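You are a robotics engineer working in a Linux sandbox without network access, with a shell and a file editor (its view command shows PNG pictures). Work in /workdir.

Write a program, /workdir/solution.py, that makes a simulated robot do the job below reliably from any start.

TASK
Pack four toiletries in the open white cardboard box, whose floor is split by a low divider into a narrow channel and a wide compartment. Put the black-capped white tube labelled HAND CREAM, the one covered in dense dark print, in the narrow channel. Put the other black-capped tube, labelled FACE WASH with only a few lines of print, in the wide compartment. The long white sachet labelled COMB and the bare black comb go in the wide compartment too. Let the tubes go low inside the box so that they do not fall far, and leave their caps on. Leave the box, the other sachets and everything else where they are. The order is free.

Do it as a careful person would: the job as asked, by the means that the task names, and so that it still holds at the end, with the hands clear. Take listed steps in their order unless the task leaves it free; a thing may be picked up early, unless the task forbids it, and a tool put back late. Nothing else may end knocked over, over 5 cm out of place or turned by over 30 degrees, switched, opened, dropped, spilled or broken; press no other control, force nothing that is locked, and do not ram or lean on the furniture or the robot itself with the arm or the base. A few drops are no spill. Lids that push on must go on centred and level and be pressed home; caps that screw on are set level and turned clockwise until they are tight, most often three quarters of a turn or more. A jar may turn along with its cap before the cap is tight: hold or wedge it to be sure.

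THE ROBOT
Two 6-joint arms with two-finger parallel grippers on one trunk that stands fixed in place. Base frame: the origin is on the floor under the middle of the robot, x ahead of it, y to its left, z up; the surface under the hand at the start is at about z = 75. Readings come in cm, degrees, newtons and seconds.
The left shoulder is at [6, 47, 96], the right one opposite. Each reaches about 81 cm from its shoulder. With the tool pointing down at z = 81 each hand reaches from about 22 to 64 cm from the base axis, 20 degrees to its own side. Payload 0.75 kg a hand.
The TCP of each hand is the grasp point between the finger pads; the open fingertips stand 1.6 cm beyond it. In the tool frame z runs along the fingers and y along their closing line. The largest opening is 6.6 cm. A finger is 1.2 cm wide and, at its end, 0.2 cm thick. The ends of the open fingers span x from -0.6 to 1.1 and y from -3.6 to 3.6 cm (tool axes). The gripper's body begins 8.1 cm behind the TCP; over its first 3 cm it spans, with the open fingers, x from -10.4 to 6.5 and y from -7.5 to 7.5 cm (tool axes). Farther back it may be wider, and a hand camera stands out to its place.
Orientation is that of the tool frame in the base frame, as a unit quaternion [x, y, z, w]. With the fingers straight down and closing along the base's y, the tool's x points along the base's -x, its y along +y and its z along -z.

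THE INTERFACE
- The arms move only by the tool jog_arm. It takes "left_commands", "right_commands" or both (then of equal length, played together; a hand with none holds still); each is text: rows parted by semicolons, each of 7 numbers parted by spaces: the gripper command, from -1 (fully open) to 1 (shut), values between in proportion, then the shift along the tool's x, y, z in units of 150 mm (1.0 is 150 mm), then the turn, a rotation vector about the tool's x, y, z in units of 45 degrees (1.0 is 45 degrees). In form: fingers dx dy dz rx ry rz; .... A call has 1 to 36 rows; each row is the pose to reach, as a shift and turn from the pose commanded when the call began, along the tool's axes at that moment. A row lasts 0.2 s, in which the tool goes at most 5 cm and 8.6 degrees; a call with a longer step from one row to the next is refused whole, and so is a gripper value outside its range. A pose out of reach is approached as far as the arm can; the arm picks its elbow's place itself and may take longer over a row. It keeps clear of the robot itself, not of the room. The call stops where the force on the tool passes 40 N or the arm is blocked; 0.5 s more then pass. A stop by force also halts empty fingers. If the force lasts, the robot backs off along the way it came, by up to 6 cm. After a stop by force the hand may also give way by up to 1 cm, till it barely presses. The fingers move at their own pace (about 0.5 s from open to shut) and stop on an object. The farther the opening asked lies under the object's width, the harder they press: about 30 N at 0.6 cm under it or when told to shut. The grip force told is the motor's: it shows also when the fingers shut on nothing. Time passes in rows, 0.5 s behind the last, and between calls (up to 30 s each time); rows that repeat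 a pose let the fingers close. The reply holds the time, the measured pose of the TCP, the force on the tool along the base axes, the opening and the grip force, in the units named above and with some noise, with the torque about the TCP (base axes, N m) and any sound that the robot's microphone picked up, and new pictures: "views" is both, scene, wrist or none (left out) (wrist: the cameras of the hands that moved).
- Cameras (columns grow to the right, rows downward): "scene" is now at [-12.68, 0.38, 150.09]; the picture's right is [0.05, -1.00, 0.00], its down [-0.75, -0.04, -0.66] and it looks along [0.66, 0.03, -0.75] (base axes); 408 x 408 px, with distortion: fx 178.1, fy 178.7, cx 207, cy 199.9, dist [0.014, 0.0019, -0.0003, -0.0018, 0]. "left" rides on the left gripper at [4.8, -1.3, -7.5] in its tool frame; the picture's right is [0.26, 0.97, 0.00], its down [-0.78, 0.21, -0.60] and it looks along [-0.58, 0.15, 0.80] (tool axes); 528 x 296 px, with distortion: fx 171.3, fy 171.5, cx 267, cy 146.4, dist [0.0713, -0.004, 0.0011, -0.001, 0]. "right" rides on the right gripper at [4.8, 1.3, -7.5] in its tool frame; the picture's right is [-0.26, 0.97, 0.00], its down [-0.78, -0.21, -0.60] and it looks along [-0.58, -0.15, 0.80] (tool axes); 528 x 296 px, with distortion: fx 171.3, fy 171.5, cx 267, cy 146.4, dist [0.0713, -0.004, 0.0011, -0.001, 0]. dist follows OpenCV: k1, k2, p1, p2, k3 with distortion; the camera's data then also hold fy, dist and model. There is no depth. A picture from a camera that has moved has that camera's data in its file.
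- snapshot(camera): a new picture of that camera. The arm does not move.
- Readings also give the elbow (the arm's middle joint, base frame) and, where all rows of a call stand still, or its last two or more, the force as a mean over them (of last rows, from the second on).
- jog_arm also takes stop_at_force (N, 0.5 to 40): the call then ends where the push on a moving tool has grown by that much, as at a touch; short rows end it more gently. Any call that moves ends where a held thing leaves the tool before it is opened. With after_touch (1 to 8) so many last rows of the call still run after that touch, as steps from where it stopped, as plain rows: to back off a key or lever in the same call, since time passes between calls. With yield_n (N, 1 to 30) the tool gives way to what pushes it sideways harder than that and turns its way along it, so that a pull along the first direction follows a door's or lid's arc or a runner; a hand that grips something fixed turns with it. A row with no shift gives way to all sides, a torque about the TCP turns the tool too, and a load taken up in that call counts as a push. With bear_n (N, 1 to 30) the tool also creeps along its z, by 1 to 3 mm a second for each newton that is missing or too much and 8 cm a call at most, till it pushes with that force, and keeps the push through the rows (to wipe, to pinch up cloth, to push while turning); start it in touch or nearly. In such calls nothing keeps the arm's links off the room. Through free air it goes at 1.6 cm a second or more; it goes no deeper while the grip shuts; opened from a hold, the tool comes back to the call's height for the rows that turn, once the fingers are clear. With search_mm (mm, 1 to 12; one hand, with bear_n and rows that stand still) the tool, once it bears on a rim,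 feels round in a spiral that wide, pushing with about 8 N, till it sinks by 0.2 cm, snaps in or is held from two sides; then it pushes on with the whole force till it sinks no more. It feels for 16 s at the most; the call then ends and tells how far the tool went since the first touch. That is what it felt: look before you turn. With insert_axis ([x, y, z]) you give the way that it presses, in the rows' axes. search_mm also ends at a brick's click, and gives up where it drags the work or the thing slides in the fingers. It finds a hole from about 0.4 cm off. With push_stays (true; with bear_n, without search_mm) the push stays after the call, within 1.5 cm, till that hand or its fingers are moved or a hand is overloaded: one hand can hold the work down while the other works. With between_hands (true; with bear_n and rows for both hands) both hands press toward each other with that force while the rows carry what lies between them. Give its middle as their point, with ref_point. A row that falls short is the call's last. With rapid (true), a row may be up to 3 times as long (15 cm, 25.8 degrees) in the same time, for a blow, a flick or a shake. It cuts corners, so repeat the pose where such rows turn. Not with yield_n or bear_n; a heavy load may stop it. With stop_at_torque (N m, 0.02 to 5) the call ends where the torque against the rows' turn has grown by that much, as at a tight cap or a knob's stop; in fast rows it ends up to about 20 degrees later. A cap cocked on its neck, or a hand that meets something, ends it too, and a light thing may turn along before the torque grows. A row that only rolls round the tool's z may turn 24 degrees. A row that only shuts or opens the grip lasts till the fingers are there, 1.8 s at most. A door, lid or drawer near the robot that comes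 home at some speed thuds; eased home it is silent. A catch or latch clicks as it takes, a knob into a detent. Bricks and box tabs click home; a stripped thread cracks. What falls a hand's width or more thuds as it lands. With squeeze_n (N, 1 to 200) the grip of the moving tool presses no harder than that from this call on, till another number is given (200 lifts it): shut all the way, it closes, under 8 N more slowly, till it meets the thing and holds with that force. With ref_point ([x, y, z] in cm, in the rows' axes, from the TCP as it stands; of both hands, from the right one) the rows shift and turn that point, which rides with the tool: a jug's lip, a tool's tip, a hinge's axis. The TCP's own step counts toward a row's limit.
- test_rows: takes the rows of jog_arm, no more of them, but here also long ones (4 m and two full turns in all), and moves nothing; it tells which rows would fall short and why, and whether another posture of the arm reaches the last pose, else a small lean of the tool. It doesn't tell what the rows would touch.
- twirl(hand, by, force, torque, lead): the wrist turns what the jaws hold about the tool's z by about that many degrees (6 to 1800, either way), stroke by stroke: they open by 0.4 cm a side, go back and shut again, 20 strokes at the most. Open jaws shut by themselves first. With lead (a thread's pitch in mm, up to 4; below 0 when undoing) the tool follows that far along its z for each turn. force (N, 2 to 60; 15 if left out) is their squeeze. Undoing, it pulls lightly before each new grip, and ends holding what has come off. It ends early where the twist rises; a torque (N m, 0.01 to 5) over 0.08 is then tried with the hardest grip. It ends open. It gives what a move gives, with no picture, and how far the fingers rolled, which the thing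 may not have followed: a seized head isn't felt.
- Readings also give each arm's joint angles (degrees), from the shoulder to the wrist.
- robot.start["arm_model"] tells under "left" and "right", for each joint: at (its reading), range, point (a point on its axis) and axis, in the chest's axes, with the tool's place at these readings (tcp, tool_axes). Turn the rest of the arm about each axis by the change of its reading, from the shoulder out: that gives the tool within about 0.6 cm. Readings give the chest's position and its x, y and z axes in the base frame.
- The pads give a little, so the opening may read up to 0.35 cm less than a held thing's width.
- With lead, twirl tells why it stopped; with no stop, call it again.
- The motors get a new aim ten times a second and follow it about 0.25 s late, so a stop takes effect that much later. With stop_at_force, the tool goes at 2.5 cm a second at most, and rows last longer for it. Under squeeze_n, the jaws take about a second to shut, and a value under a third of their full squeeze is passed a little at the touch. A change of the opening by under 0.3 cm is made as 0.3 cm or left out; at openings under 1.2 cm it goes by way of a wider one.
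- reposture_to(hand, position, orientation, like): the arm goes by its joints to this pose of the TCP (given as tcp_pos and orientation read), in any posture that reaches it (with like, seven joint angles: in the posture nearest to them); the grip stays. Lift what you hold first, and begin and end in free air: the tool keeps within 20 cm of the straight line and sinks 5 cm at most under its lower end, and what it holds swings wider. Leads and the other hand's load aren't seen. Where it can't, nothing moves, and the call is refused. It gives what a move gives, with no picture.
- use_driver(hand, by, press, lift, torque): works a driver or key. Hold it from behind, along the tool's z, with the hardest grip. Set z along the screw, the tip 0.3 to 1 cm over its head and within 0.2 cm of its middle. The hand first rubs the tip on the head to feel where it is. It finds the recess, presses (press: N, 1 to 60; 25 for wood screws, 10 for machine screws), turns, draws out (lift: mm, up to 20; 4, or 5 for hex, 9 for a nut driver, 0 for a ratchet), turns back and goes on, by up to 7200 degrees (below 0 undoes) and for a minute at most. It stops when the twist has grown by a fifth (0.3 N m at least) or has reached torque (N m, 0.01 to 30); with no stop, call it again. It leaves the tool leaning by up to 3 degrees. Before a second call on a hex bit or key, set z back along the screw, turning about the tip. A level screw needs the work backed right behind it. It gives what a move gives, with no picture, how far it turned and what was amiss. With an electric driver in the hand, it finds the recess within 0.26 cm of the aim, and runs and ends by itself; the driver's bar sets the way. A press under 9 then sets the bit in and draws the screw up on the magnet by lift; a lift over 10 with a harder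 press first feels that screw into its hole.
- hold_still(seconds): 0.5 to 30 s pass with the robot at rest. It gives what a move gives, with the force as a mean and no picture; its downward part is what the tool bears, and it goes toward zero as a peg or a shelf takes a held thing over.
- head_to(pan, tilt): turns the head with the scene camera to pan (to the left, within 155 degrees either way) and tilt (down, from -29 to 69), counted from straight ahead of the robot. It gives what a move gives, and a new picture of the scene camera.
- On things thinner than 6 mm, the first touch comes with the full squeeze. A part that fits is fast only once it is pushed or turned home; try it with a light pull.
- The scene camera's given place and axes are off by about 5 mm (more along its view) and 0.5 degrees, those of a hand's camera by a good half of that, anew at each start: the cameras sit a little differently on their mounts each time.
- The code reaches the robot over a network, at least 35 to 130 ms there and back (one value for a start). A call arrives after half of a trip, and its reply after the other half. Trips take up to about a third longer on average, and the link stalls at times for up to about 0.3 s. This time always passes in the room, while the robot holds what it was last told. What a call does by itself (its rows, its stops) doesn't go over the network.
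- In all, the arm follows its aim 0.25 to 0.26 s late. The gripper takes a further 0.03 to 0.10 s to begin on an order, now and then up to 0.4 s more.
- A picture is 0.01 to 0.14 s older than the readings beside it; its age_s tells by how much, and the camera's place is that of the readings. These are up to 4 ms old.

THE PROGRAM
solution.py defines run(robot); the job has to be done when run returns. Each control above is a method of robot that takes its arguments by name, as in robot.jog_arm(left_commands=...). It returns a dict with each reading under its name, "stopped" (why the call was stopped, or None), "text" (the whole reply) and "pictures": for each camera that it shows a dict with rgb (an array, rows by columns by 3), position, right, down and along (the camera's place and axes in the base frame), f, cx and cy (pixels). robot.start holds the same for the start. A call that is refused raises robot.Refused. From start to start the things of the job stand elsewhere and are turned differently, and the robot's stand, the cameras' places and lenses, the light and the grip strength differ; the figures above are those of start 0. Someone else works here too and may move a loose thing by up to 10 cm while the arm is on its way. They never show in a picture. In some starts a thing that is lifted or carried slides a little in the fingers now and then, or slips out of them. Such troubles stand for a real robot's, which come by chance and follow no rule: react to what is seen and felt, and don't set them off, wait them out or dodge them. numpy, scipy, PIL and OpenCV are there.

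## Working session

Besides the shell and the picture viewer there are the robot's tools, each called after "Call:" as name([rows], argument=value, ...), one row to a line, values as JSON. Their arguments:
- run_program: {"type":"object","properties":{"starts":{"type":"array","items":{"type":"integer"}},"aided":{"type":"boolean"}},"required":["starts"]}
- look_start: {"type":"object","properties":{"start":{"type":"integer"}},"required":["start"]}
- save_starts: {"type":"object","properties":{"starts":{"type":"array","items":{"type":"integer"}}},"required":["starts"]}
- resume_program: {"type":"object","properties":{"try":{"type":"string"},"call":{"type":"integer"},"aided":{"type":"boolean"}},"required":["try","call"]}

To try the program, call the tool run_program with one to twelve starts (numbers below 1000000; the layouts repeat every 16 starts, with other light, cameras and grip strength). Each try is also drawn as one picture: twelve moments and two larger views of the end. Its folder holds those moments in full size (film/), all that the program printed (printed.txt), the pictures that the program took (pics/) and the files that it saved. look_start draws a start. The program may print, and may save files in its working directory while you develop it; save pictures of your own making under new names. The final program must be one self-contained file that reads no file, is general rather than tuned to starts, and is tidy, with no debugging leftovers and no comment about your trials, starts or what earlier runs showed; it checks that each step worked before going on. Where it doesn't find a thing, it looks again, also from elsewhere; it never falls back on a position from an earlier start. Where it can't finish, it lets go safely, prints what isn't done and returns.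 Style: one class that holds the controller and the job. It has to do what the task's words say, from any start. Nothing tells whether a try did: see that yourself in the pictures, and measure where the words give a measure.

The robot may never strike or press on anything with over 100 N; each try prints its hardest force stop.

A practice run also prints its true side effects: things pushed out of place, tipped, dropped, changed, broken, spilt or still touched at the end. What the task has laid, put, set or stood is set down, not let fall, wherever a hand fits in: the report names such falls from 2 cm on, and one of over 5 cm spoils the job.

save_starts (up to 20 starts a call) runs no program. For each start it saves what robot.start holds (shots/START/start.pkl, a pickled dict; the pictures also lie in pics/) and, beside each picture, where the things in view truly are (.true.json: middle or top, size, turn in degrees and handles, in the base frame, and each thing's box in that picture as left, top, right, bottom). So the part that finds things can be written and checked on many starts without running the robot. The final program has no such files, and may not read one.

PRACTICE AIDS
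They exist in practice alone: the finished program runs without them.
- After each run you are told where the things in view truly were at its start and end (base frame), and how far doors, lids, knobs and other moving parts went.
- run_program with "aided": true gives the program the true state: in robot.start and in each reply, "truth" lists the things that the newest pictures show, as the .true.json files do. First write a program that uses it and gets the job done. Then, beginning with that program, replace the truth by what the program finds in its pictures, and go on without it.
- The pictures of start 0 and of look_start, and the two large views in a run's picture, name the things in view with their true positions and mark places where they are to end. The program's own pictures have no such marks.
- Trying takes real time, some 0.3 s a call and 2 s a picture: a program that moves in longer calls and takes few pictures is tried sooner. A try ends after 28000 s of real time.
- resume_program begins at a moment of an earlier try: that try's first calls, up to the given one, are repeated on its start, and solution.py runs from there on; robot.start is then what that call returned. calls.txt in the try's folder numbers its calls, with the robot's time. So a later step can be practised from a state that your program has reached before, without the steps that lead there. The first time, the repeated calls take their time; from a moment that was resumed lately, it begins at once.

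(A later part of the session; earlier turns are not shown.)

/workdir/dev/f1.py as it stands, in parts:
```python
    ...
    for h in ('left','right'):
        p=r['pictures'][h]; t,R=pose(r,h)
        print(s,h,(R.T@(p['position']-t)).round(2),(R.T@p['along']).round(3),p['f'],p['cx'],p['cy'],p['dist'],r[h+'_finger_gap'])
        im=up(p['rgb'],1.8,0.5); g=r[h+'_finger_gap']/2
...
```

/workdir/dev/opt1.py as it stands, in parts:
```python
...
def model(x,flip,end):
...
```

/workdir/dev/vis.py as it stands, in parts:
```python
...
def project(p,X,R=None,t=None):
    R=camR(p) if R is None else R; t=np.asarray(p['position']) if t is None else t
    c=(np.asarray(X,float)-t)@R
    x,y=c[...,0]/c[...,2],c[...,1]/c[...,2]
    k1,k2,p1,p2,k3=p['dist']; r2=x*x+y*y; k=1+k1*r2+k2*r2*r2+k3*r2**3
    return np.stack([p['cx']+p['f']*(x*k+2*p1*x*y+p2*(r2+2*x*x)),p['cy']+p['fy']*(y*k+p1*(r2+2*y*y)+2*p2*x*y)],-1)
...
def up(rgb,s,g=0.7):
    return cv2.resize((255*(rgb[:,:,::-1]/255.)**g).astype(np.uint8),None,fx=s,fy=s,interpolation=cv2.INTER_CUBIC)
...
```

View /workdir/pics/m.png

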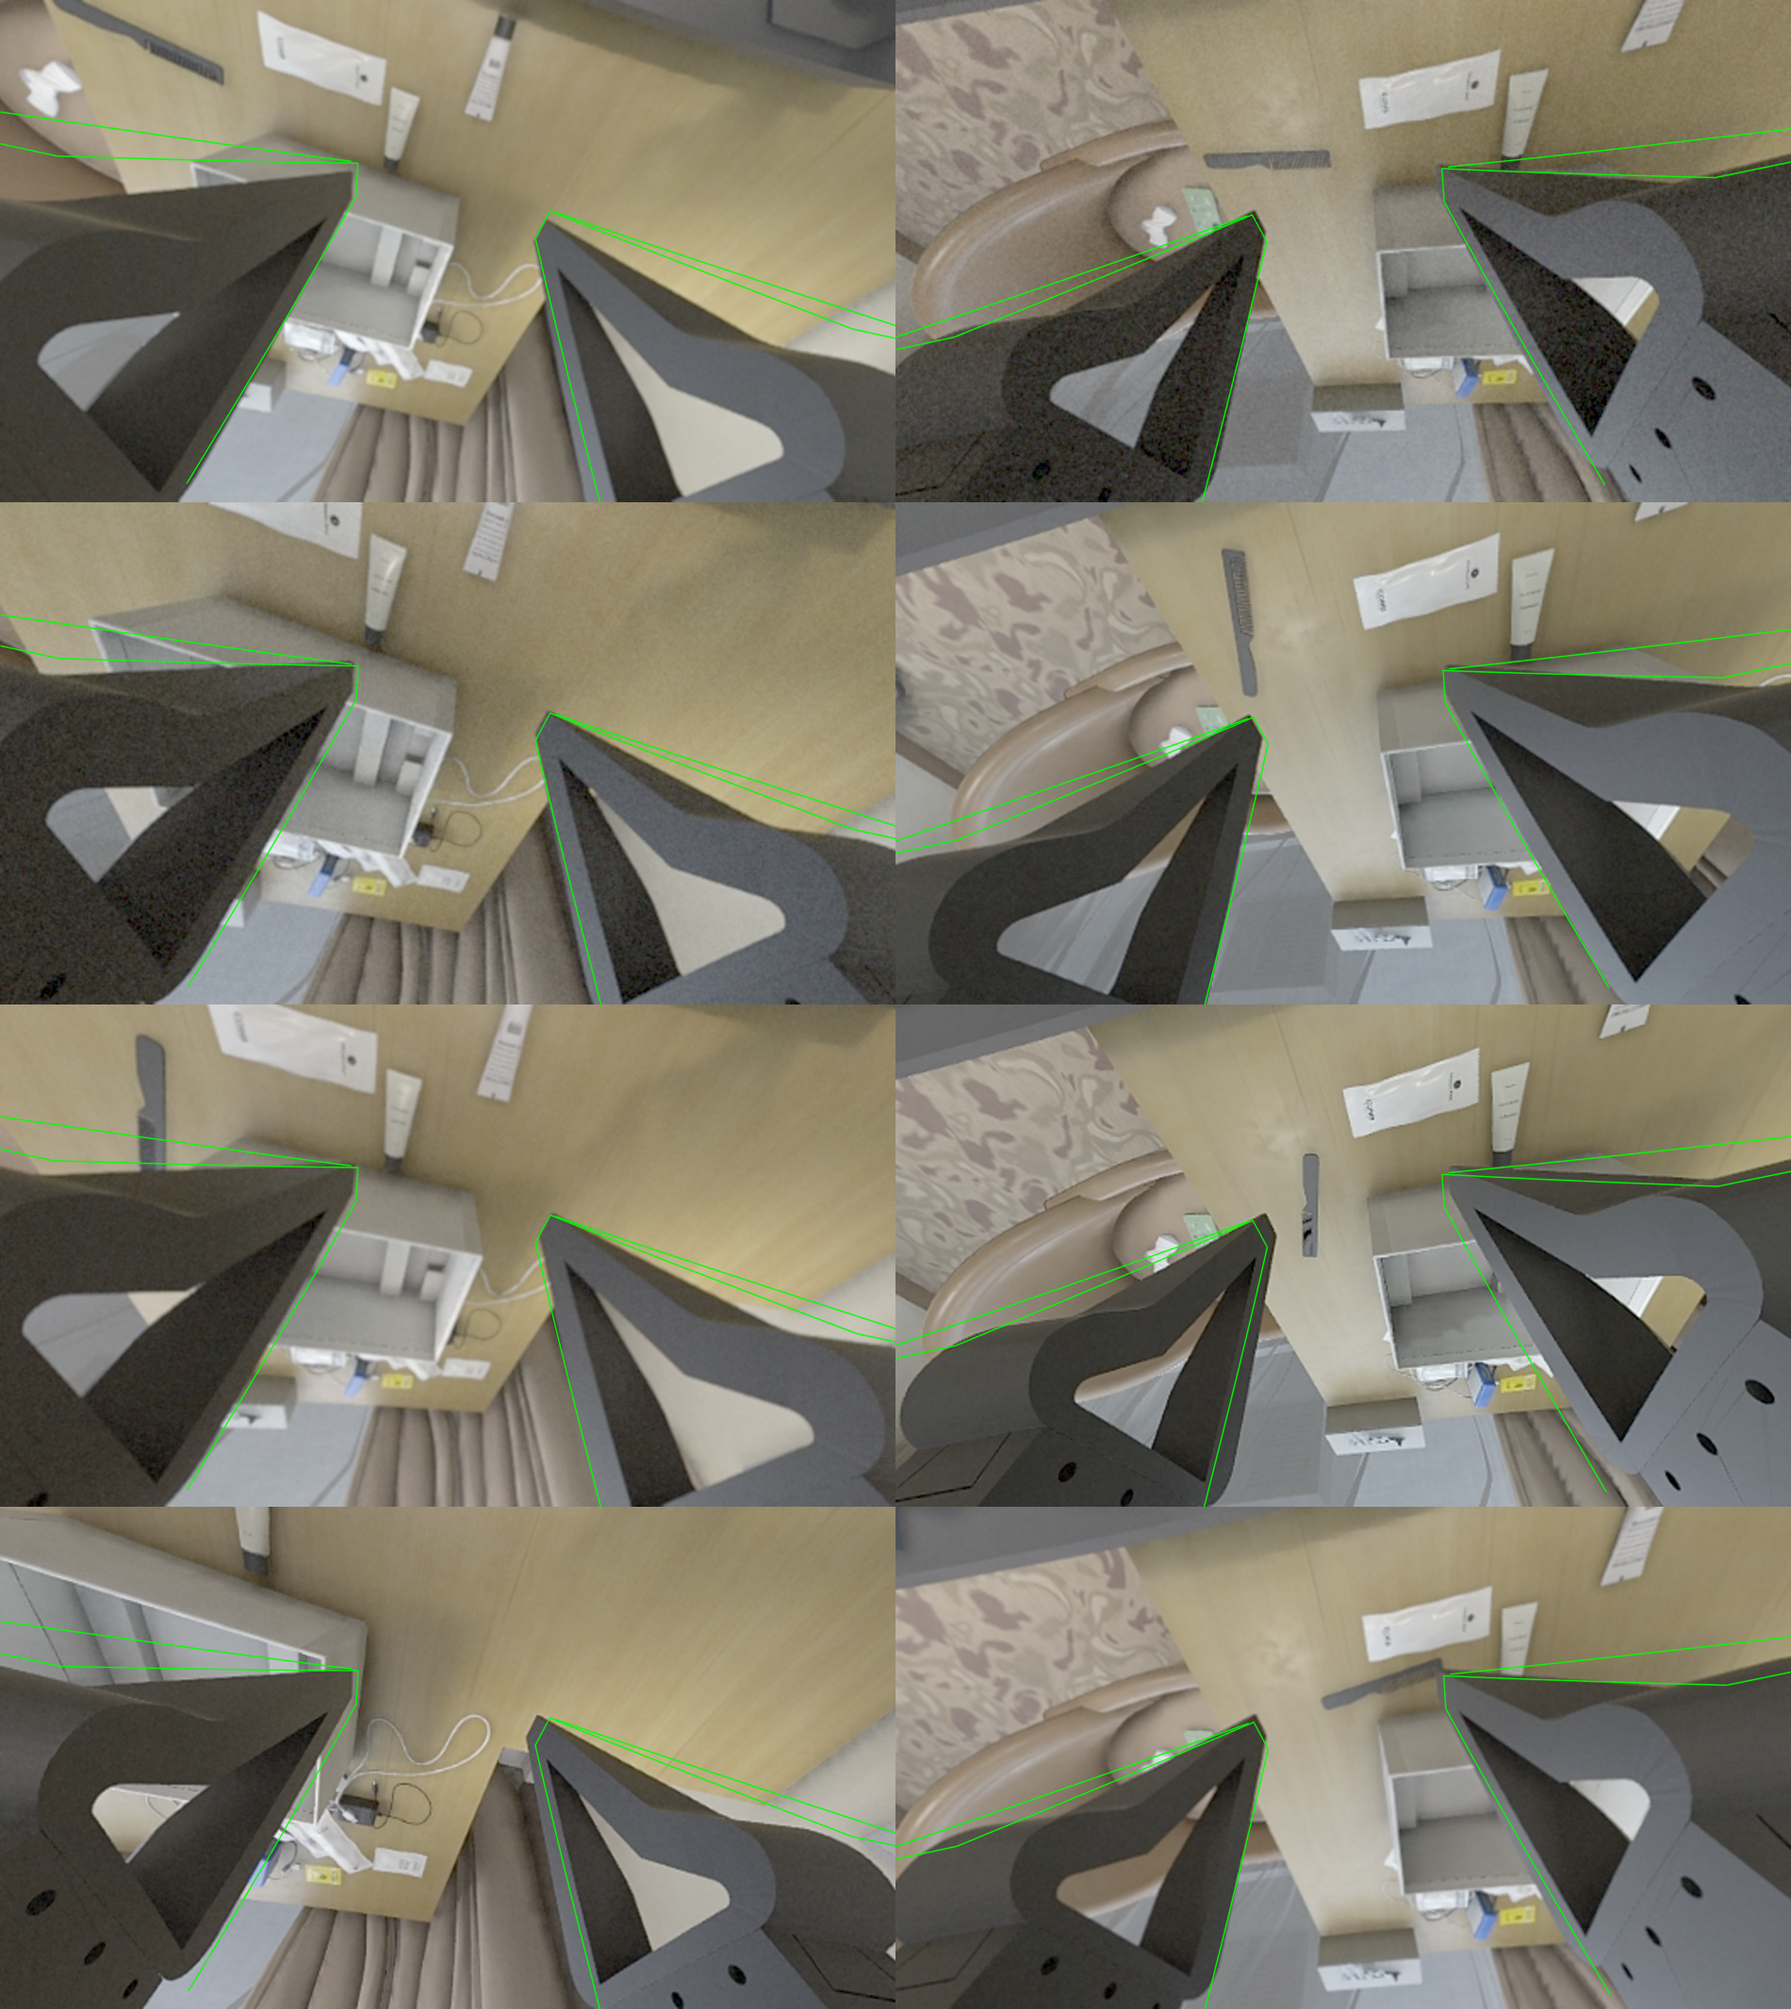

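```bash
cd /workdir; mkdir -p src; cat > src/a_geom.py <<'EOF'
import itertools

import cv2
import numpy as np
from scipy import ndimage
from scipy.spatial.transform import Rotation

TABLE_Z = 75.0
DOWN = np.diag([-1.0, 1.0, -1.0])
SIDE = {"left": 1, "right": -1}

# The box: x away from the robot, y to the left, origin under its middle.
BOX_OUT = np.array([11.7, 15.7])
BOX_IN = np.array([11.1, 15.1])
RIM = 15.0
FLOOR = 0.3
DIVIDER = ((-11.1, 4.3, FLOOR), (11.1, 8.15, 2.55))
BLOCKS = (DIVIDER,
          ((-11.1, 11.9, FLOOR), (-2.3, 15.1, 2.6)),
          ((3.8, 11.9, FLOOR), (11.1, 15.1, 2.6)),
          ((-11.1, -15.1, FLOOR), (11.1, -10.6, 2.3)))
WALLS = (((-11.7, -15.7, 0), (-11.1, 15.7, RIM)), ((11.1, -15.7, 0), (11.7, 15.7, RIM)),
         ((-11.7, -15.7, 0), (11.7, -15.1, RIM)), ((-11.7, 15.1, 0), (11.7, 15.7, RIM)))


# ---------------------------------------------------------------- poses

def turn(axes, angles):
    return Rotation.from_euler(axes, angles, degrees=True).as_matrix()


def pose(position=(0, 0, 0), rotation=np.eye(3)):
    """4 x 4 transform, or a stack of them."""
    position, rotation = np.asarray(position, float), np.asarray(rotation, float)
    out = np.zeros(np.broadcast_shapes(position.shape[:-1], rotation.shape[:-2]) + (4, 4))
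    out[..., :3, :3], out[..., :3, 3], out[..., 3, 3] = rotation, position, 1
    return out


def flat_pose(x, y, yaw, z=TABLE_Z):
    return pose((x, y, z), turn("z", yaw))


def inv(t):
    return np.linalg.inv(t)


def apply(t, points):
    return np.asarray(points, float) @ np.swapaxes(t[..., :3, :3], -1, -2) + t[..., None, :3, 3]


def nudged(t, x):
    """Pose t shifted by x[:3] and turned about its own origin by x[3:], in the outer axes."""
    return pose(t[:3, 3] + x[:3], Rotation.from_rotvec(x[3:6], degrees=True).as_matrix() @ t[:3, :3])


def difference(a, b):
    """The x for which nudged(b, x) is a."""
    spin = Rotation.from_matrix(a[:3, :3] @ b[:3, :3].T).as_rotvec(degrees=True)
    return np.r_[a[:3, 3] - b[:3, 3], spin]


def yaw_of(t):
    return np.degrees(np.arctan2(t[1, 0], t[0, 0]))


def along(a, b, step):
    return np.linspace(a, b, max(2, int(np.ceil(np.linalg.norm(np.subtract(a, b)) / step)) + 1))


# ---------------------------------------------------------------- pictures

def camera_pose(picture):
    axes = np.array([picture["right"], picture["down"], picture["along"]], float).T
    return pose(picture["position"], Rotation.from_matrix(axes).as_matrix())


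def project(picture, points):
    """Pixels of points given in the camera's frame, and which of them are in view."""
    depth = np.maximum(points[..., 2], 1e-3)
    x, y = np.clip(points[..., 0] / depth, -2.5, 2.5), np.clip(points[..., 1] / depth, -2.5, 2.5)
    k1, k2, p1, p2, k3 = picture["dist"]
    r2 = np.minimum(x * x + y * y, 4)
    k = 1 + r2 * (k1 + r2 * (k2 + r2 * k3))
    u = picture["cx"] + picture["f"] * (x * k + 2 * p1 * x * y + p2 * (r2 + 2 * x * x))
    v = picture["cy"] + picture["fy"] * (y * k + p1 * (r2 + 2 * y * y) + 2 * p2 * x * y)
    rows, cols = picture["rgb"].shape[:2]
    return np.stack([u, v], -1), (depth > 0.5) & (u > 1) & (u < cols - 2) & (v > 1) & (v < rows - 2)


def sample(image, uv):
    uv = uv.astype(np.float32).reshape(uv.shape[0], -1, 2)
    return cv2.remap(image, uv[..., 0], uv[..., 1], cv2.INTER_LINEAR, borderMode=cv2.BORDER_REPLICATE)


def channels(picture):
    """Log brightness in blue, where white stands out from wood, and in red, where black does."""
    rgb = cv2.GaussianBlur(picture["rgb"].astype(np.float32), (0, 0), 0.7)
    return np.log(rgb[..., 2] + 20), np.log(rgb[..., 0] + 20)


def edge_points(segments, step):
    """Rows of point, tangent, way to the brighter side, channel, and whether that side is known."""
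    rows = []
    for a, b, bright, channel, known in segments:
        tangent = np.subtract(b, a) / np.linalg.norm(np.subtract(b, a))
        line = along(a, b, step)
        rows += [np.r_[p, tangent, bright, channel, known] for p in (line[1:] + line[:-1]) / 2]
    return np.array(rows)


def hidden(points, eye, solids):
    """Which points the axis-parallel solids hide from the eye."""
    ray = eye - points
    ray = np.where(np.abs(ray) < 1e-9, 1e-9, ray)
    out = np.zeros(len(points), bool)
    for low, high in solids:
        a, b = (np.add(low, 0.03) - points) / ray, (np.subtract(high, 0.03) - points) / ray
        enter, leave = np.minimum(a, b).max(1), np.maximum(a, b).min(1)
        out |= (enter < leave) & (leave > 0) & (enter < 1)
    return out


def linearise(picture, edges, to_camera, x, blocked):
    """Pixels, normals and normal flow per parameter of those edge points that can be seen."""
    here = to_camera(x)
    uv, seen = project(picture, apply(here, edges[:, :3]))
    tangent = project(picture, apply(here, edges[:, :3] + 0.05 * edges[:, 3:6]))[0] - uv
    length = np.linalg.norm(tangent, axis=1)
    tangent /= length[:, None] + 1e-9
    normal = tangent[:, ::-1] * [1, -1]
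    side = project(picture, apply(here, edges[:, :3] + 0.05 * edges[:, 6:9]))[0] - uv
    normal *= np.where((side * normal).sum(1) < 0, -1, 1)[:, None]
    flow = np.stack([((project(picture, apply(to_camera(x + 0.01 * e), edges[:, :3]))[0] - uv) * normal).sum(1)
                     for e in np.eye(len(x))], 1) / 0.01
    seen &= length > 0.02
    seen &= sample(blocked, uv)[:, 0] < 0.5
    return edges[seen], uv[seen], tangent[seen], normal[seen], flow[seen]


def edge_strength(planes, blocked, edges, uv, tangent, normal, reach):
    """Contrast of the wanted kind at each pixel's step along every point's normal."""
    steps = np.arange(-reach - 1, reach + 2)
    line = uv[:, None] + steps[None, :, None] * normal[:, None]
    profiles = [sum(sample(plane, line + k * tangent[:, None]) for k in (-2, -1, 0, 1, 2)) / 5 for plane in planes]
    profile = np.where(edges[:, 9:10] > 0, profiles[1], profiles[0])
    slope = (profile[:, 2:] - profile[:, :-2]) / 2
    slope = np.where(edges[:, 10:11] > 0, np.maximum(slope, 0), np.abs(slope))
    return slope * (sample(blocked, line[:, 1:-1]) < 0.5)


def register(picture, model, to_camera, sigma, blocked=None, search=40):
    """Fit model edges to a picture.

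    to_camera(x) takes the model into the camera's frame, sigma is the prior spread of x about
    zero and model(eye) gives the edge points. Returns x, its information matrix and the share of
    the points that lie on an edge.
    """
    sigma = np.asarray(sigma, float)
    planes = channels(picture)
    blocked = np.zeros(planes[0].shape, np.float32) if blocked is None else blocked
    rng = np.random.default_rng(0)
    x = np.zeros(len(sigma))
    prior = np.diag(sigma ** -2)

    def visible(x):
        return linearise(picture, model(inv(to_camera(x))[:3, 3]), to_camera, x, blocked)

    for reach, spread in ((search, 1.0), (search // 3, 0.4)) if search else ():
        edges, uv, tangent, normal, flow = visible(x)
        if len(edges) < 12:
            return x, prior, 0.0
        table = np.tanh(edge_strength(planes, blocked, edges, uv, tangent, normal, reach) / 0.03)
        table -= ndimage.uniform_filter1d(table, 15, axis=1)
        trials = rng.normal(size=(3000, len(x))) * sigma * spread
        for blur in reach * np.array([0.1, 0.08, 0.06, 0.045, 0.03, 0.02]):
            soft = ndimage.gaussian_filter1d(table, max(blur, 0.7), axis=1) * max(blur, 1)
            soft[:, [0, -1]] = 0
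            index = np.clip(np.rint(trials @ flow.T).astype(int) + reach, 0, 2 * reach)
            score = soft[np.arange(len(edges)), index].mean(1) - 0.004 * (((x + trials) / sigma) ** 2).sum(1)
            elite = trials[np.argsort(-score)[:60]]
            scatter = np.linalg.cholesky(np.linalg.inv(flow.T @ flow / len(flow) / (1.5 * blur) ** 2
                                                       + prior / (0.4 * spread) ** 2))
            trials = np.vstack([elite, np.repeat(elite, 40, 0) + rng.normal(size=(2400, len(x))) @ scatter.T])
        x = x + elite[0]

    for reach in (5, 4, 3, 3, 3):
        edges, uv, tangent, normal, flow = visible(x)
        if len(edges) < 12:
            return x, prior, 0.0
        table = edge_strength(planes, blocked, edges, uv, tangent, normal, reach)
        steps = np.arange(-reach, reach + 1)
        peak = np.argmax(table * np.exp(-0.5 * (steps / reach) ** 2), 1).clip(1, 2 * reach - 1)
        before, top, after = (table[np.arange(len(peak)), peak + k] for k in (-1, 0, 1))
        offset = steps[peak] + np.clip(0.5 * (after - before) / np.maximum(2 * top - before - after, 1e-6), -1, 1)
        found = (top > 0.01) & (top >= before) & (top >= after)
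        step = np.zeros(len(x))
        for _ in range(4):
            miss = offset - flow @ step
            weight = found * np.tanh(top / 0.04) / (1 + miss ** 2) / 6
            information = flow.T @ (flow * weight[:, None]) + prior
            step = np.linalg.solve(information, flow.T @ (weight * offset) - prior @ x)
        x = x + step
    return x, information, float(np.mean(found & (np.abs(miss) < 1.5)))


def box_segments():
    """The edges of the box, each with the way to its brighter side where that is known."""
    out = []
    corners = np.array([(1, 1), (-1, 1), (-1, -1), (1, -1)])
    for a, b in zip(corners, np.roll(corners, -1, 0)):
        outward = np.r_[(a + b) / 2, 0]
        out.append((np.r_[a * BOX_OUT, RIM], np.r_[b * BOX_OUT, RIM], -outward, 0, 1))
        out.append((np.r_[a * BOX_IN, RIM], np.r_[b * BOX_IN, RIM], outward, 0, 1))
        out.append((np.r_[a * BOX_OUT, 0], np.r_[b * BOX_OUT, 0], (0, 0, 1), 0, 1))
        out.append((np.r_[a * BOX_OUT, 0], np.r_[a * BOX_OUT, RIM], -outward, 0, 0))
        out.append((np.r_[a * BOX_IN, 2.6], np.r_[a * BOX_IN, RIM], outward, 0, 0))
    for (x0, y0, _), (x1, y1, z) in BLOCKS:
        for y, way in ((y0, 1), (y1, -1)):
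            if abs(y) < BOX_IN[1]:
                out.append(((x0, y, z), (x1, y, z), (0, way, 0), 0, 1))
        for x, way in ((x0, 1), (x1, -1)):
            out.append(((x, y0, z), (x, y1, z), (way, 0, 0), 0, 1))
    return out


BOX_EDGES = edge_points(box_segments(), 0.7)


def box_model(eye):
    return BOX_EDGES[~hidden(BOX_EDGES[:, :3], eye, WALLS + BLOCKS)]
EOF
cat > dev/f2.py <<'EOF'
import sys,glob; sys.path.insert(0,'dev'); sys.path.insert(0,'src')
from vis import *
import a_geom as G
from scipy.optimize import least_squares
np.set_printoptions(precision=2,suppress=True,linewidth=200)
data=[]
for s in (0,4,7,9):
    log=pickle.load(open(f'runs/005_start{s}/log.pkl','rb'))
    for h in ('left','right'):
        data.append([(e[-1],h) for e in log if h in e[-1].get('pictures',{})])
NOM={h:G.pose((4.9,-1.3*s,-7.45),Rot.from_matrix(np.array([[.2557*s,.9667,0],[-.7765,.2054*s,-.5957],[-.577,.1526*s,.8023]]).T).as_matrix()) for h,s in G.SIDE.items()}
def segs(g,th):
    xa,xa2,ya2,xc,yc,xc2,yc2=th
    out=[]
    for s in (-1,1):
        out.append(((xa,s*g,1.6),(xa2,s*(g+ya2),-3),(-1,-s,0),1,1))
        out.append(((xa,s*g,1.6),(xc,s*g,1.6),(0,-s,.5),1,1))
        out.append(((xc,s*(g+yc),1.6),(xc2,s*(g+yc2),-1.5),(1,0,0.3),1,1))
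    return out
th=np.array([-.35,-1.75,.45,.85,.2,1.45,1.2])
offs=np.zeros((len(data),3))
for it in range(4):
    obs=[]
    for k,D in enumerate(data):
        xs=[]
        for r,h in D:
            p=r['pictures'][h]; g=r[h+'_finger_gap']/2
            if g<3 and it==0: continue
            E=G.edge_points(segs(g,th),0.15)
            tc=lambda x: G.inv(G.pose(x+offs[k])@NOM[h])
            x,I,sup=G.register(p,lambda eye:E,tc,[.25]*3,search=16)
            xs.append(np.r_[x+offs[k],sup,g])
            e,uv,t,n,fl=G.linearise(p,E,tc,x,np.zeros((296,528),np.float32))
            if len(e)!=len(E): continue
            tab=G.edge_strength(G.channels(p),np.zeros((296,528),np.float32),e,uv,t,n,6)
            pk=tab.argmax(1); w=np.maximum(tab-0.5*tab.max(1)[:,None],0); o=(w*np.arange(-6,7)).sum(1)/(w.sum(1)+1e-9)
            obs.append((k,p,h,g,uv+o[:,None]*n,n,tab.max(1)>0.04))
        xs=np.array(xs); offs[k]=np.median(xs[:,:3],0)
        if it==3: print(k,offs[k],xs[:,:3].std(0),xs[:,3].mean(),np.median(xs[xs[:,4]<3,:3],0),np.median(xs[xs[:,4]>3,:3],0))
    cnt=[len(G.edge_points([s],0.15)) for s in segs(1,th)]
    def res(v):
        o=v[7:].reshape(-1,3); out=[]
        for k,p,h,g,uv,n,ok in obs:
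            P=np.vstack([(lambda l:(l[1:]+l[:-1])/2)(np.linspace(s[0],s[1],c+1)) for s,c in zip(segs(g,v[:7]),cnt)])
            out.append((((G.project(p,G.apply(G.inv(G.pose(o[k])@NOM[h]),P))[0]-uv)*n).sum(1))[ok])
        return np.r_[np.concatenate(out)*0.2,o.ravel()/0.2,(v[:7]-th)*3]
    s=least_squares(res,np.r_[th,offs.ravel()],loss='soft_l1',f_scale=0.2,max_nfev=8)
    th=s.x[:7]; offs=s.x[7:].reshape(-1,3); print(th,np.median(np.abs(s.fun))*5,offs.mean(0))
EOF
time python3 dev/f2.py
```

```text
[-0.11 -1.73  0.43  0.8   0.31  1.49  1.47] 0.1442757314169944 [0.04 0.07 0.04]
[-0.08 -2.05  0.59  0.83  0.26  1.49  1.53] 0.23058536892222437 [0.05 0.07 0.02]
[-0.07 -2.06  0.6   0.84  0.25  1.49  1.52] 0.23825842104717698 [0.05 0.07 0.02]
0 [0.26 0.13 0.2 ] [0.02 0.02 0.04] 0.8467881944444444 [0.27 0.13 0.18] [0.25 0.12 0.2 ]
1 [ 0.21  0.15 -0.46] [0.04 0.05 0.12] 0.9208984375 [ 0.12  0.04 -0.22] [ 0.21  0.15 -0.47]
2 [-0.07  0.16 -0.01] [0.02 0.03 0.06] 0.8307291666666666 [-0.07  0.17  0.02] [-0.07  0.15 -0.01]
3 [-0.03 -0.01  0.16] [0.06 0.04 0.16] 0.91796875 [-0.16 -0.1   0.51] [-0.03 -0.01  0.15]
4 [0.23 0.1  0.01] [0.03 0.02 0.07] 0.8745659722222222 [ 0.26  0.12 -0.05] [0.23 0.1  0.01]
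5 [-0.04  0.38 -0.17] [0.04 0.03 0.11] 0.9326171875 [-0.12  0.32  0.05] [-0.04  0.39 -0.18]
6 [-0.    0.02 -0.09] [0.03 0.03 0.08] 0.8732638888888888 [-0.03  0.05 -0.02] [ 0.01 -0.   -0.15]
7 [-0.14 -0.33  0.51] [0.01 0.01 0.02] 0.7666015625 [-0.14 -0.34  0.53] [-0.14 -0.32  0.5 ]
[-0.07 -2.06  0.6   0.84  0.25  1.49  1.52] 0.23924908667058803 [0.05 0.07 0.02]
real	0m24.245s
user	0m39.096s
sys	0m1.430s
```

```bash
cd /workdir; cat >> src/a_geom.py <<'EOF'


def finger_edges(gap):
    """The outline of the fingertips in the tool's frame, as a hand's camera sees it."""
    half, out = gap / 2, []
    for s in (-1, 1):
        out.append(((-0.1, s * half, 1.6), (-2.06, s * (half + 0.6), -3), (-1, -s, 0), 1, 1))
        out.append(((-0.1, s * half, 1.6), (0.84, s * half, 1.6), (0, -s, 0.5), 1, 1))
        out.append(((0.84, s * (half + 0.25), 1.6), (1.49, s * (half + 1.52), -1.5), (1, 0, 0.3), 1, 1))
    return edge_points(out, 0.15)


def finger_slices(gap, side):
    """Corners of a finger's cross-sections from its tip to the rail: z, x from and to, y from and to."""
    slices = ((1.6, -0.3, 0.85, 0, 0.25), (-3, -2.1, 1.85, 0.4, 2.2), (-4.1, -2.5, 2.9, 0.5, 2.6),
              (-5.2, -2.8, 3.25, 0.6, 2.8), (-6, -2.4, 2.6, 0.7, 2.8), (-7.5, -1.7, 2.2, 0.7, 2.8))
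    return np.array([[(x, side * (gap / 2 + y), z) for x, y in ((x0, y0), (x1, y0), (x1, y1), (x0, y1))]
                     for z, x0, x1, y0, y1 in slices])


def silhouette(picture, to_camera, solids, grow):
    """Mask of convex solids, each given by its corners."""
    mask = np.zeros(picture["rgb"].shape[:2], np.uint8)
    for corners in solids:
        a, b = np.triu_indices(len(corners), 1)
        points = apply(to_camera, np.linspace(corners[a], corners[b], 12).reshape(-1, 3))
        points = points[points[:, 2] > 0.4 * np.abs(points[:, :2]).max(1)]
        if len(points) > 2:
            cv2.fillConvexPoly(mask, cv2.convexHull(np.rint(project(picture, points)[0]).astype(np.int32)), 1)
    return cv2.dilate(mask, np.ones((2 * grow + 1, 2 * grow + 1), np.uint8)).astype(np.float32)


def finger_mask(picture, mount, gap):
    parts = [slices[i:i + 2].reshape(-1, 3) for slices in (finger_slices(gap, 1), finger_slices(gap, -1))
             for i in range(len(slices) - 1)]
    return silhouette(picture, inv(mount), parts, 4)
EOF
cat > dev/t1.py <<'EOF'
import sys,glob,time; sys.path.insert(0,'dev'); sys.path.insert(0,'src')
from vis import *
import a_geom as G
np.set_printoptions(precision=2,suppress=True,linewidth=200)
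def tool(r,h): return G.pose(*pose(r,h))
def draw(p,T,E,s=0.92,bl=None):
    im=up(p['rgb'],s)
    if bl is not None: im[cv2.resize(bl,im.shape[1::-1])>0.5]//=np.array([1,1,2],np.uint8)
    uv,ok=G.project(p,G.apply(T,E[:,:3]))
    if bl is not None: ok&=G.sample(bl,uv)[:,0]<.5
    for q in uv[ok]: cv2.circle(im,tuple(np.rint(((q+.5)*s-.5)*16).astype(int)),12,(0,0,255),-1,cv2.LINE_AA,4)
    return im
if __name__=='__main__':
  out={}
  for s in map(int,sys.argv[1:]):
    log=pickle.load(open(f'runs/005_start{s}/log.pkl','rb'))
    fw=[t for t in log[2][-1]['truth'] if t['name']=='face wash tube'][0]['centre']
    Tb=G.flat_pose(fw[0]+19.25,fw[1]-4.1,-3)
    ims=[]
    for h in ('left','right'):
        D=[e[-1] for e in log[1:] if h in e[-1].get('pictures',{})]
        ms=[]
        for r in D:
            if r[h+'_finger_gap']<6: continue
            p=r['pictures'][h]; M=G.inv(tool(r,h))@G.camera_pose(p); E=G.finger_edges(r[h+'_finger_gap'])
            x,I,sup=G.register(p,lambda eye:E,lambda x:G.inv(G.pose(x)@M),[.25]*3,search=16); ms.append(x)
        off=np.median(ms,0); print(s,h,off)
        for r in D:
            p=r['pictures'][h]; T=tool(r,h); M=G.pose(off)@G.inv(T)@G.camera_pose(p)
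            bl=G.finger_mask(p,M,r[h+'_finger_gap'])
            tc=lambda x:G.inv(G.nudged(T,x)@M)@Tb
            t0=time.time()
            x,I,sup=G.register(p,G.box_model,tc,[.8,.8,.8,3.5,3.5,3.5],bl)
            sd=np.sqrt(np.diag(np.linalg.inv(I)))
            print(x,'tool',T[:3,:3].T@x[3:],'sd',sd[:3].max().round(2),sd[3:].max().round(2),'sup %.2f'%sup,np.array(r[h+'_joint angles']).round(),'%.1fs'%(time.time()-t0))
            ims.append(draw(p,tc(x),G.box_model(G.inv(tc(x))[:3,3]),bl=bl))
            out.setdefault((s,h),[]).append((x,I,sup,T,r[h+'_joint angles']))
    while len(ims)%4: ims.append(ims[0]*0)
    cv2.imwrite(f'pics/t{s}.png',np.vstack([np.hstack(ims[i:i+4]) for i in range(0,len(ims),4)]))
  pickle.dump(out,open('dev/t1.pkl','wb'))
EOF
python3 dev/t1.py 0
```

```text
0 left [0.28 0.07 0.2 ]
[-0.4  -0.33  0.54 -5.08  1.48  3.05] tool [ 5.09  1.48 -3.04] sd 0.6 1.48 sup 0.77 [ 50.   6.   0. 114.   0.  60.  50.] 0.0s
[-0.13  0.17 -0.17 -3.83  1.06  1.8 ] tool [ 3.44  1.06 -2.46] sd 0.75 2.08 sup 0.77 [ 54.  12.   0. 123. -12.  40.  63.] 0.0s
[-0.11  0.22 -0.15 -2.74  0.78  1.53] tool [ 2.42  0.76 -2.  ] sd 0.76 2.23 sup 0.77 [ 53.  17.   0. 123. -14.  34.  64.] 0.0s
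[-1.12 -0.06  0.14 -5.34  2.99  1.53] tool [ 4.2   2.98 -3.64] sd 0.4 0.65 sup 0.66 [ 62.  20.   0.  98. -27.  54.  77.] 0.1s
[-0.65 -0.24 -0.6  -6.16  2.89  1.32] tool [ 4.79  2.88 -4.09] sd 0.73 2.36 sup 0.82 [ 62.  31.   0. 100. -39.  42.  90.] 0.0s
[-0.39 -0.11  0.84 -3.63  0.16  3.65] tool [-1.42 -3.62 -3.37] sd 0.73 1.86 sup 0.87 [ 55.  24.   0.  92.  20.  44. -48.] 0.0s
[ 0.15 -0.01  0.17 -4.29 -0.88  3.78] tool [-2.38 -4.3  -3.05] sd 0.8 2.7 sup 0.71 [ 56.  32.   0.  90.  22.  39. -50.] 0.0s
[ 0.15 -0.01  0.22 -0.58 -1.09  0.35] tool [-1.13 -0.58  0.15] sd 0.8 3.29 sup 0.38 [ 57.  39.   0.  87.  24.  35. -51.] 0.0s
[-0.88 -0.36  0.11 -5.69  1.3   1.19] tool [ 4.34  1.25 -3.89] sd 0.21 0.36 sup 0.83 [ 51.  12.   0.  93. -27.  58.  61.] 0.1s
[-0.59 -0.32  0.18 -5.57  1.01  0.77] tool [ 4.14  1.02 -3.79] sd 0.22 0.43 sup 0.82 [ 44.  21.   0.  82. -29.  55.  57.] 0.1s
[ 0.11 -0.96 -0.38 -2.43 -1.36 -1.79] tool [ 2.76 -1.77 -0.46] sd 0.42 1.08 sup 0.67 [ 45.  32.   0.  72. -42.  61.  56.] 0.0s
[-0.41 -0.03 -0.47 -6.03  1.4  -0.19] tool [ 5.31  1.28 -2.91] sd 0.19 0.58 sup 0.79 [ 46.  42.   0.  61. -40.  68.  52.] 0.0s
[-0.53 -0.1  -0.21 -5.84  1.37  0.26] tool [ 4.85  1.4  -3.26] sd 0.2 0.5 sup 0.70 [ 45.  42.   0.  65. -39.  61.  56.] 0.0s
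[-0.66 -0.11  0.11 -5.94  0.81  0.92] tool [ 4.44  0.79 -4.05] sd 0.14 0.32 sup 0.82 [ 45.  34.   0.  72. -30.  53.  58.] 0.1s
[-0.28  0.04  0.53 -6.    1.39  1.03] tool [ 4.09 -0.71 -4.67] sd 0.18 0.36 sup 0.95 [ 45.  34.   0.  72. -25.  41.  39.] 0.1s
[-0.31 -0.08  0.76 -5.66  1.8   1.43] tool [ 3.83 -0.26 -4.75] sd 0.18 0.63 sup 0.88 [ 45.  41.   0.  68. -24.  39.  39.] 0.0s
[-0.28 -0.17  0.59 -5.86  1.26  1.19] tool [ 3.89 -0.81 -4.64] sd 0.22 0.38 sup 0.92 [ 45.  27.   0.  78. -24.  43.  38.] 0.1s
0 right [ 0.05  0.1  -0.41]
[-0.   -0.17 -0.19 -3.39 -2.17  5.46] tool [ 0.56  3.13 -6.  ] sd 0.34 0.46 sup 0.73 [ 25. -12.   0. 117.  19.  65. -64.] 0.1s
[-0.24 -0.01 -0.07 -3.43 -2.3   6.11] tool [ 0.45  3.16 -6.65] sd 0.19 0.35 sup 0.70 [ 26.   0.   0. 115.  21.  55. -67.] 0.1s
[-0.71 -0.23 -0.06 -2.9  -2.22  6.92] tool [-0.1   2.57 -7.39] sd 0.3 0.45 sup 0.59 [ 23.  10.   0. 125.  30.  38. -83.] 0.1s
[-0.69  0.07 -0.31 -2.6  -1.69  7.32] tool [-0.71  2.39 -7.55] sd 0.64 1.07 sup 0.69 [ 26.  19.   0. 125.  36.  30. -88.] 0.0s
[-0.01  0.91  0.38 -4.62 -3.44  5.46] tool [ 1.39 -1.59 -7.65] sd 0.11 0.23 sup 0.77 [ 53.  15.   0.  91. -25.  47.  46.] 0.1s
[ 0.26  0.67  0.12 -4.35 -3.38  5.31] tool [ 0.13 -1.23 -7.55] sd 0.21 0.4 sup 0.84 [ 51.  30.   0.  75. -29.  38.  43.] 0.1s
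[ 0.14  0.76  0.23 -4.78 -3.09  4.87] tool [ 0.58 -0.78 -7.43] sd 0.18 0.45 sup 0.81 [ 48.  42.   0.  59. -25.  40.  37.] 0.1s
```

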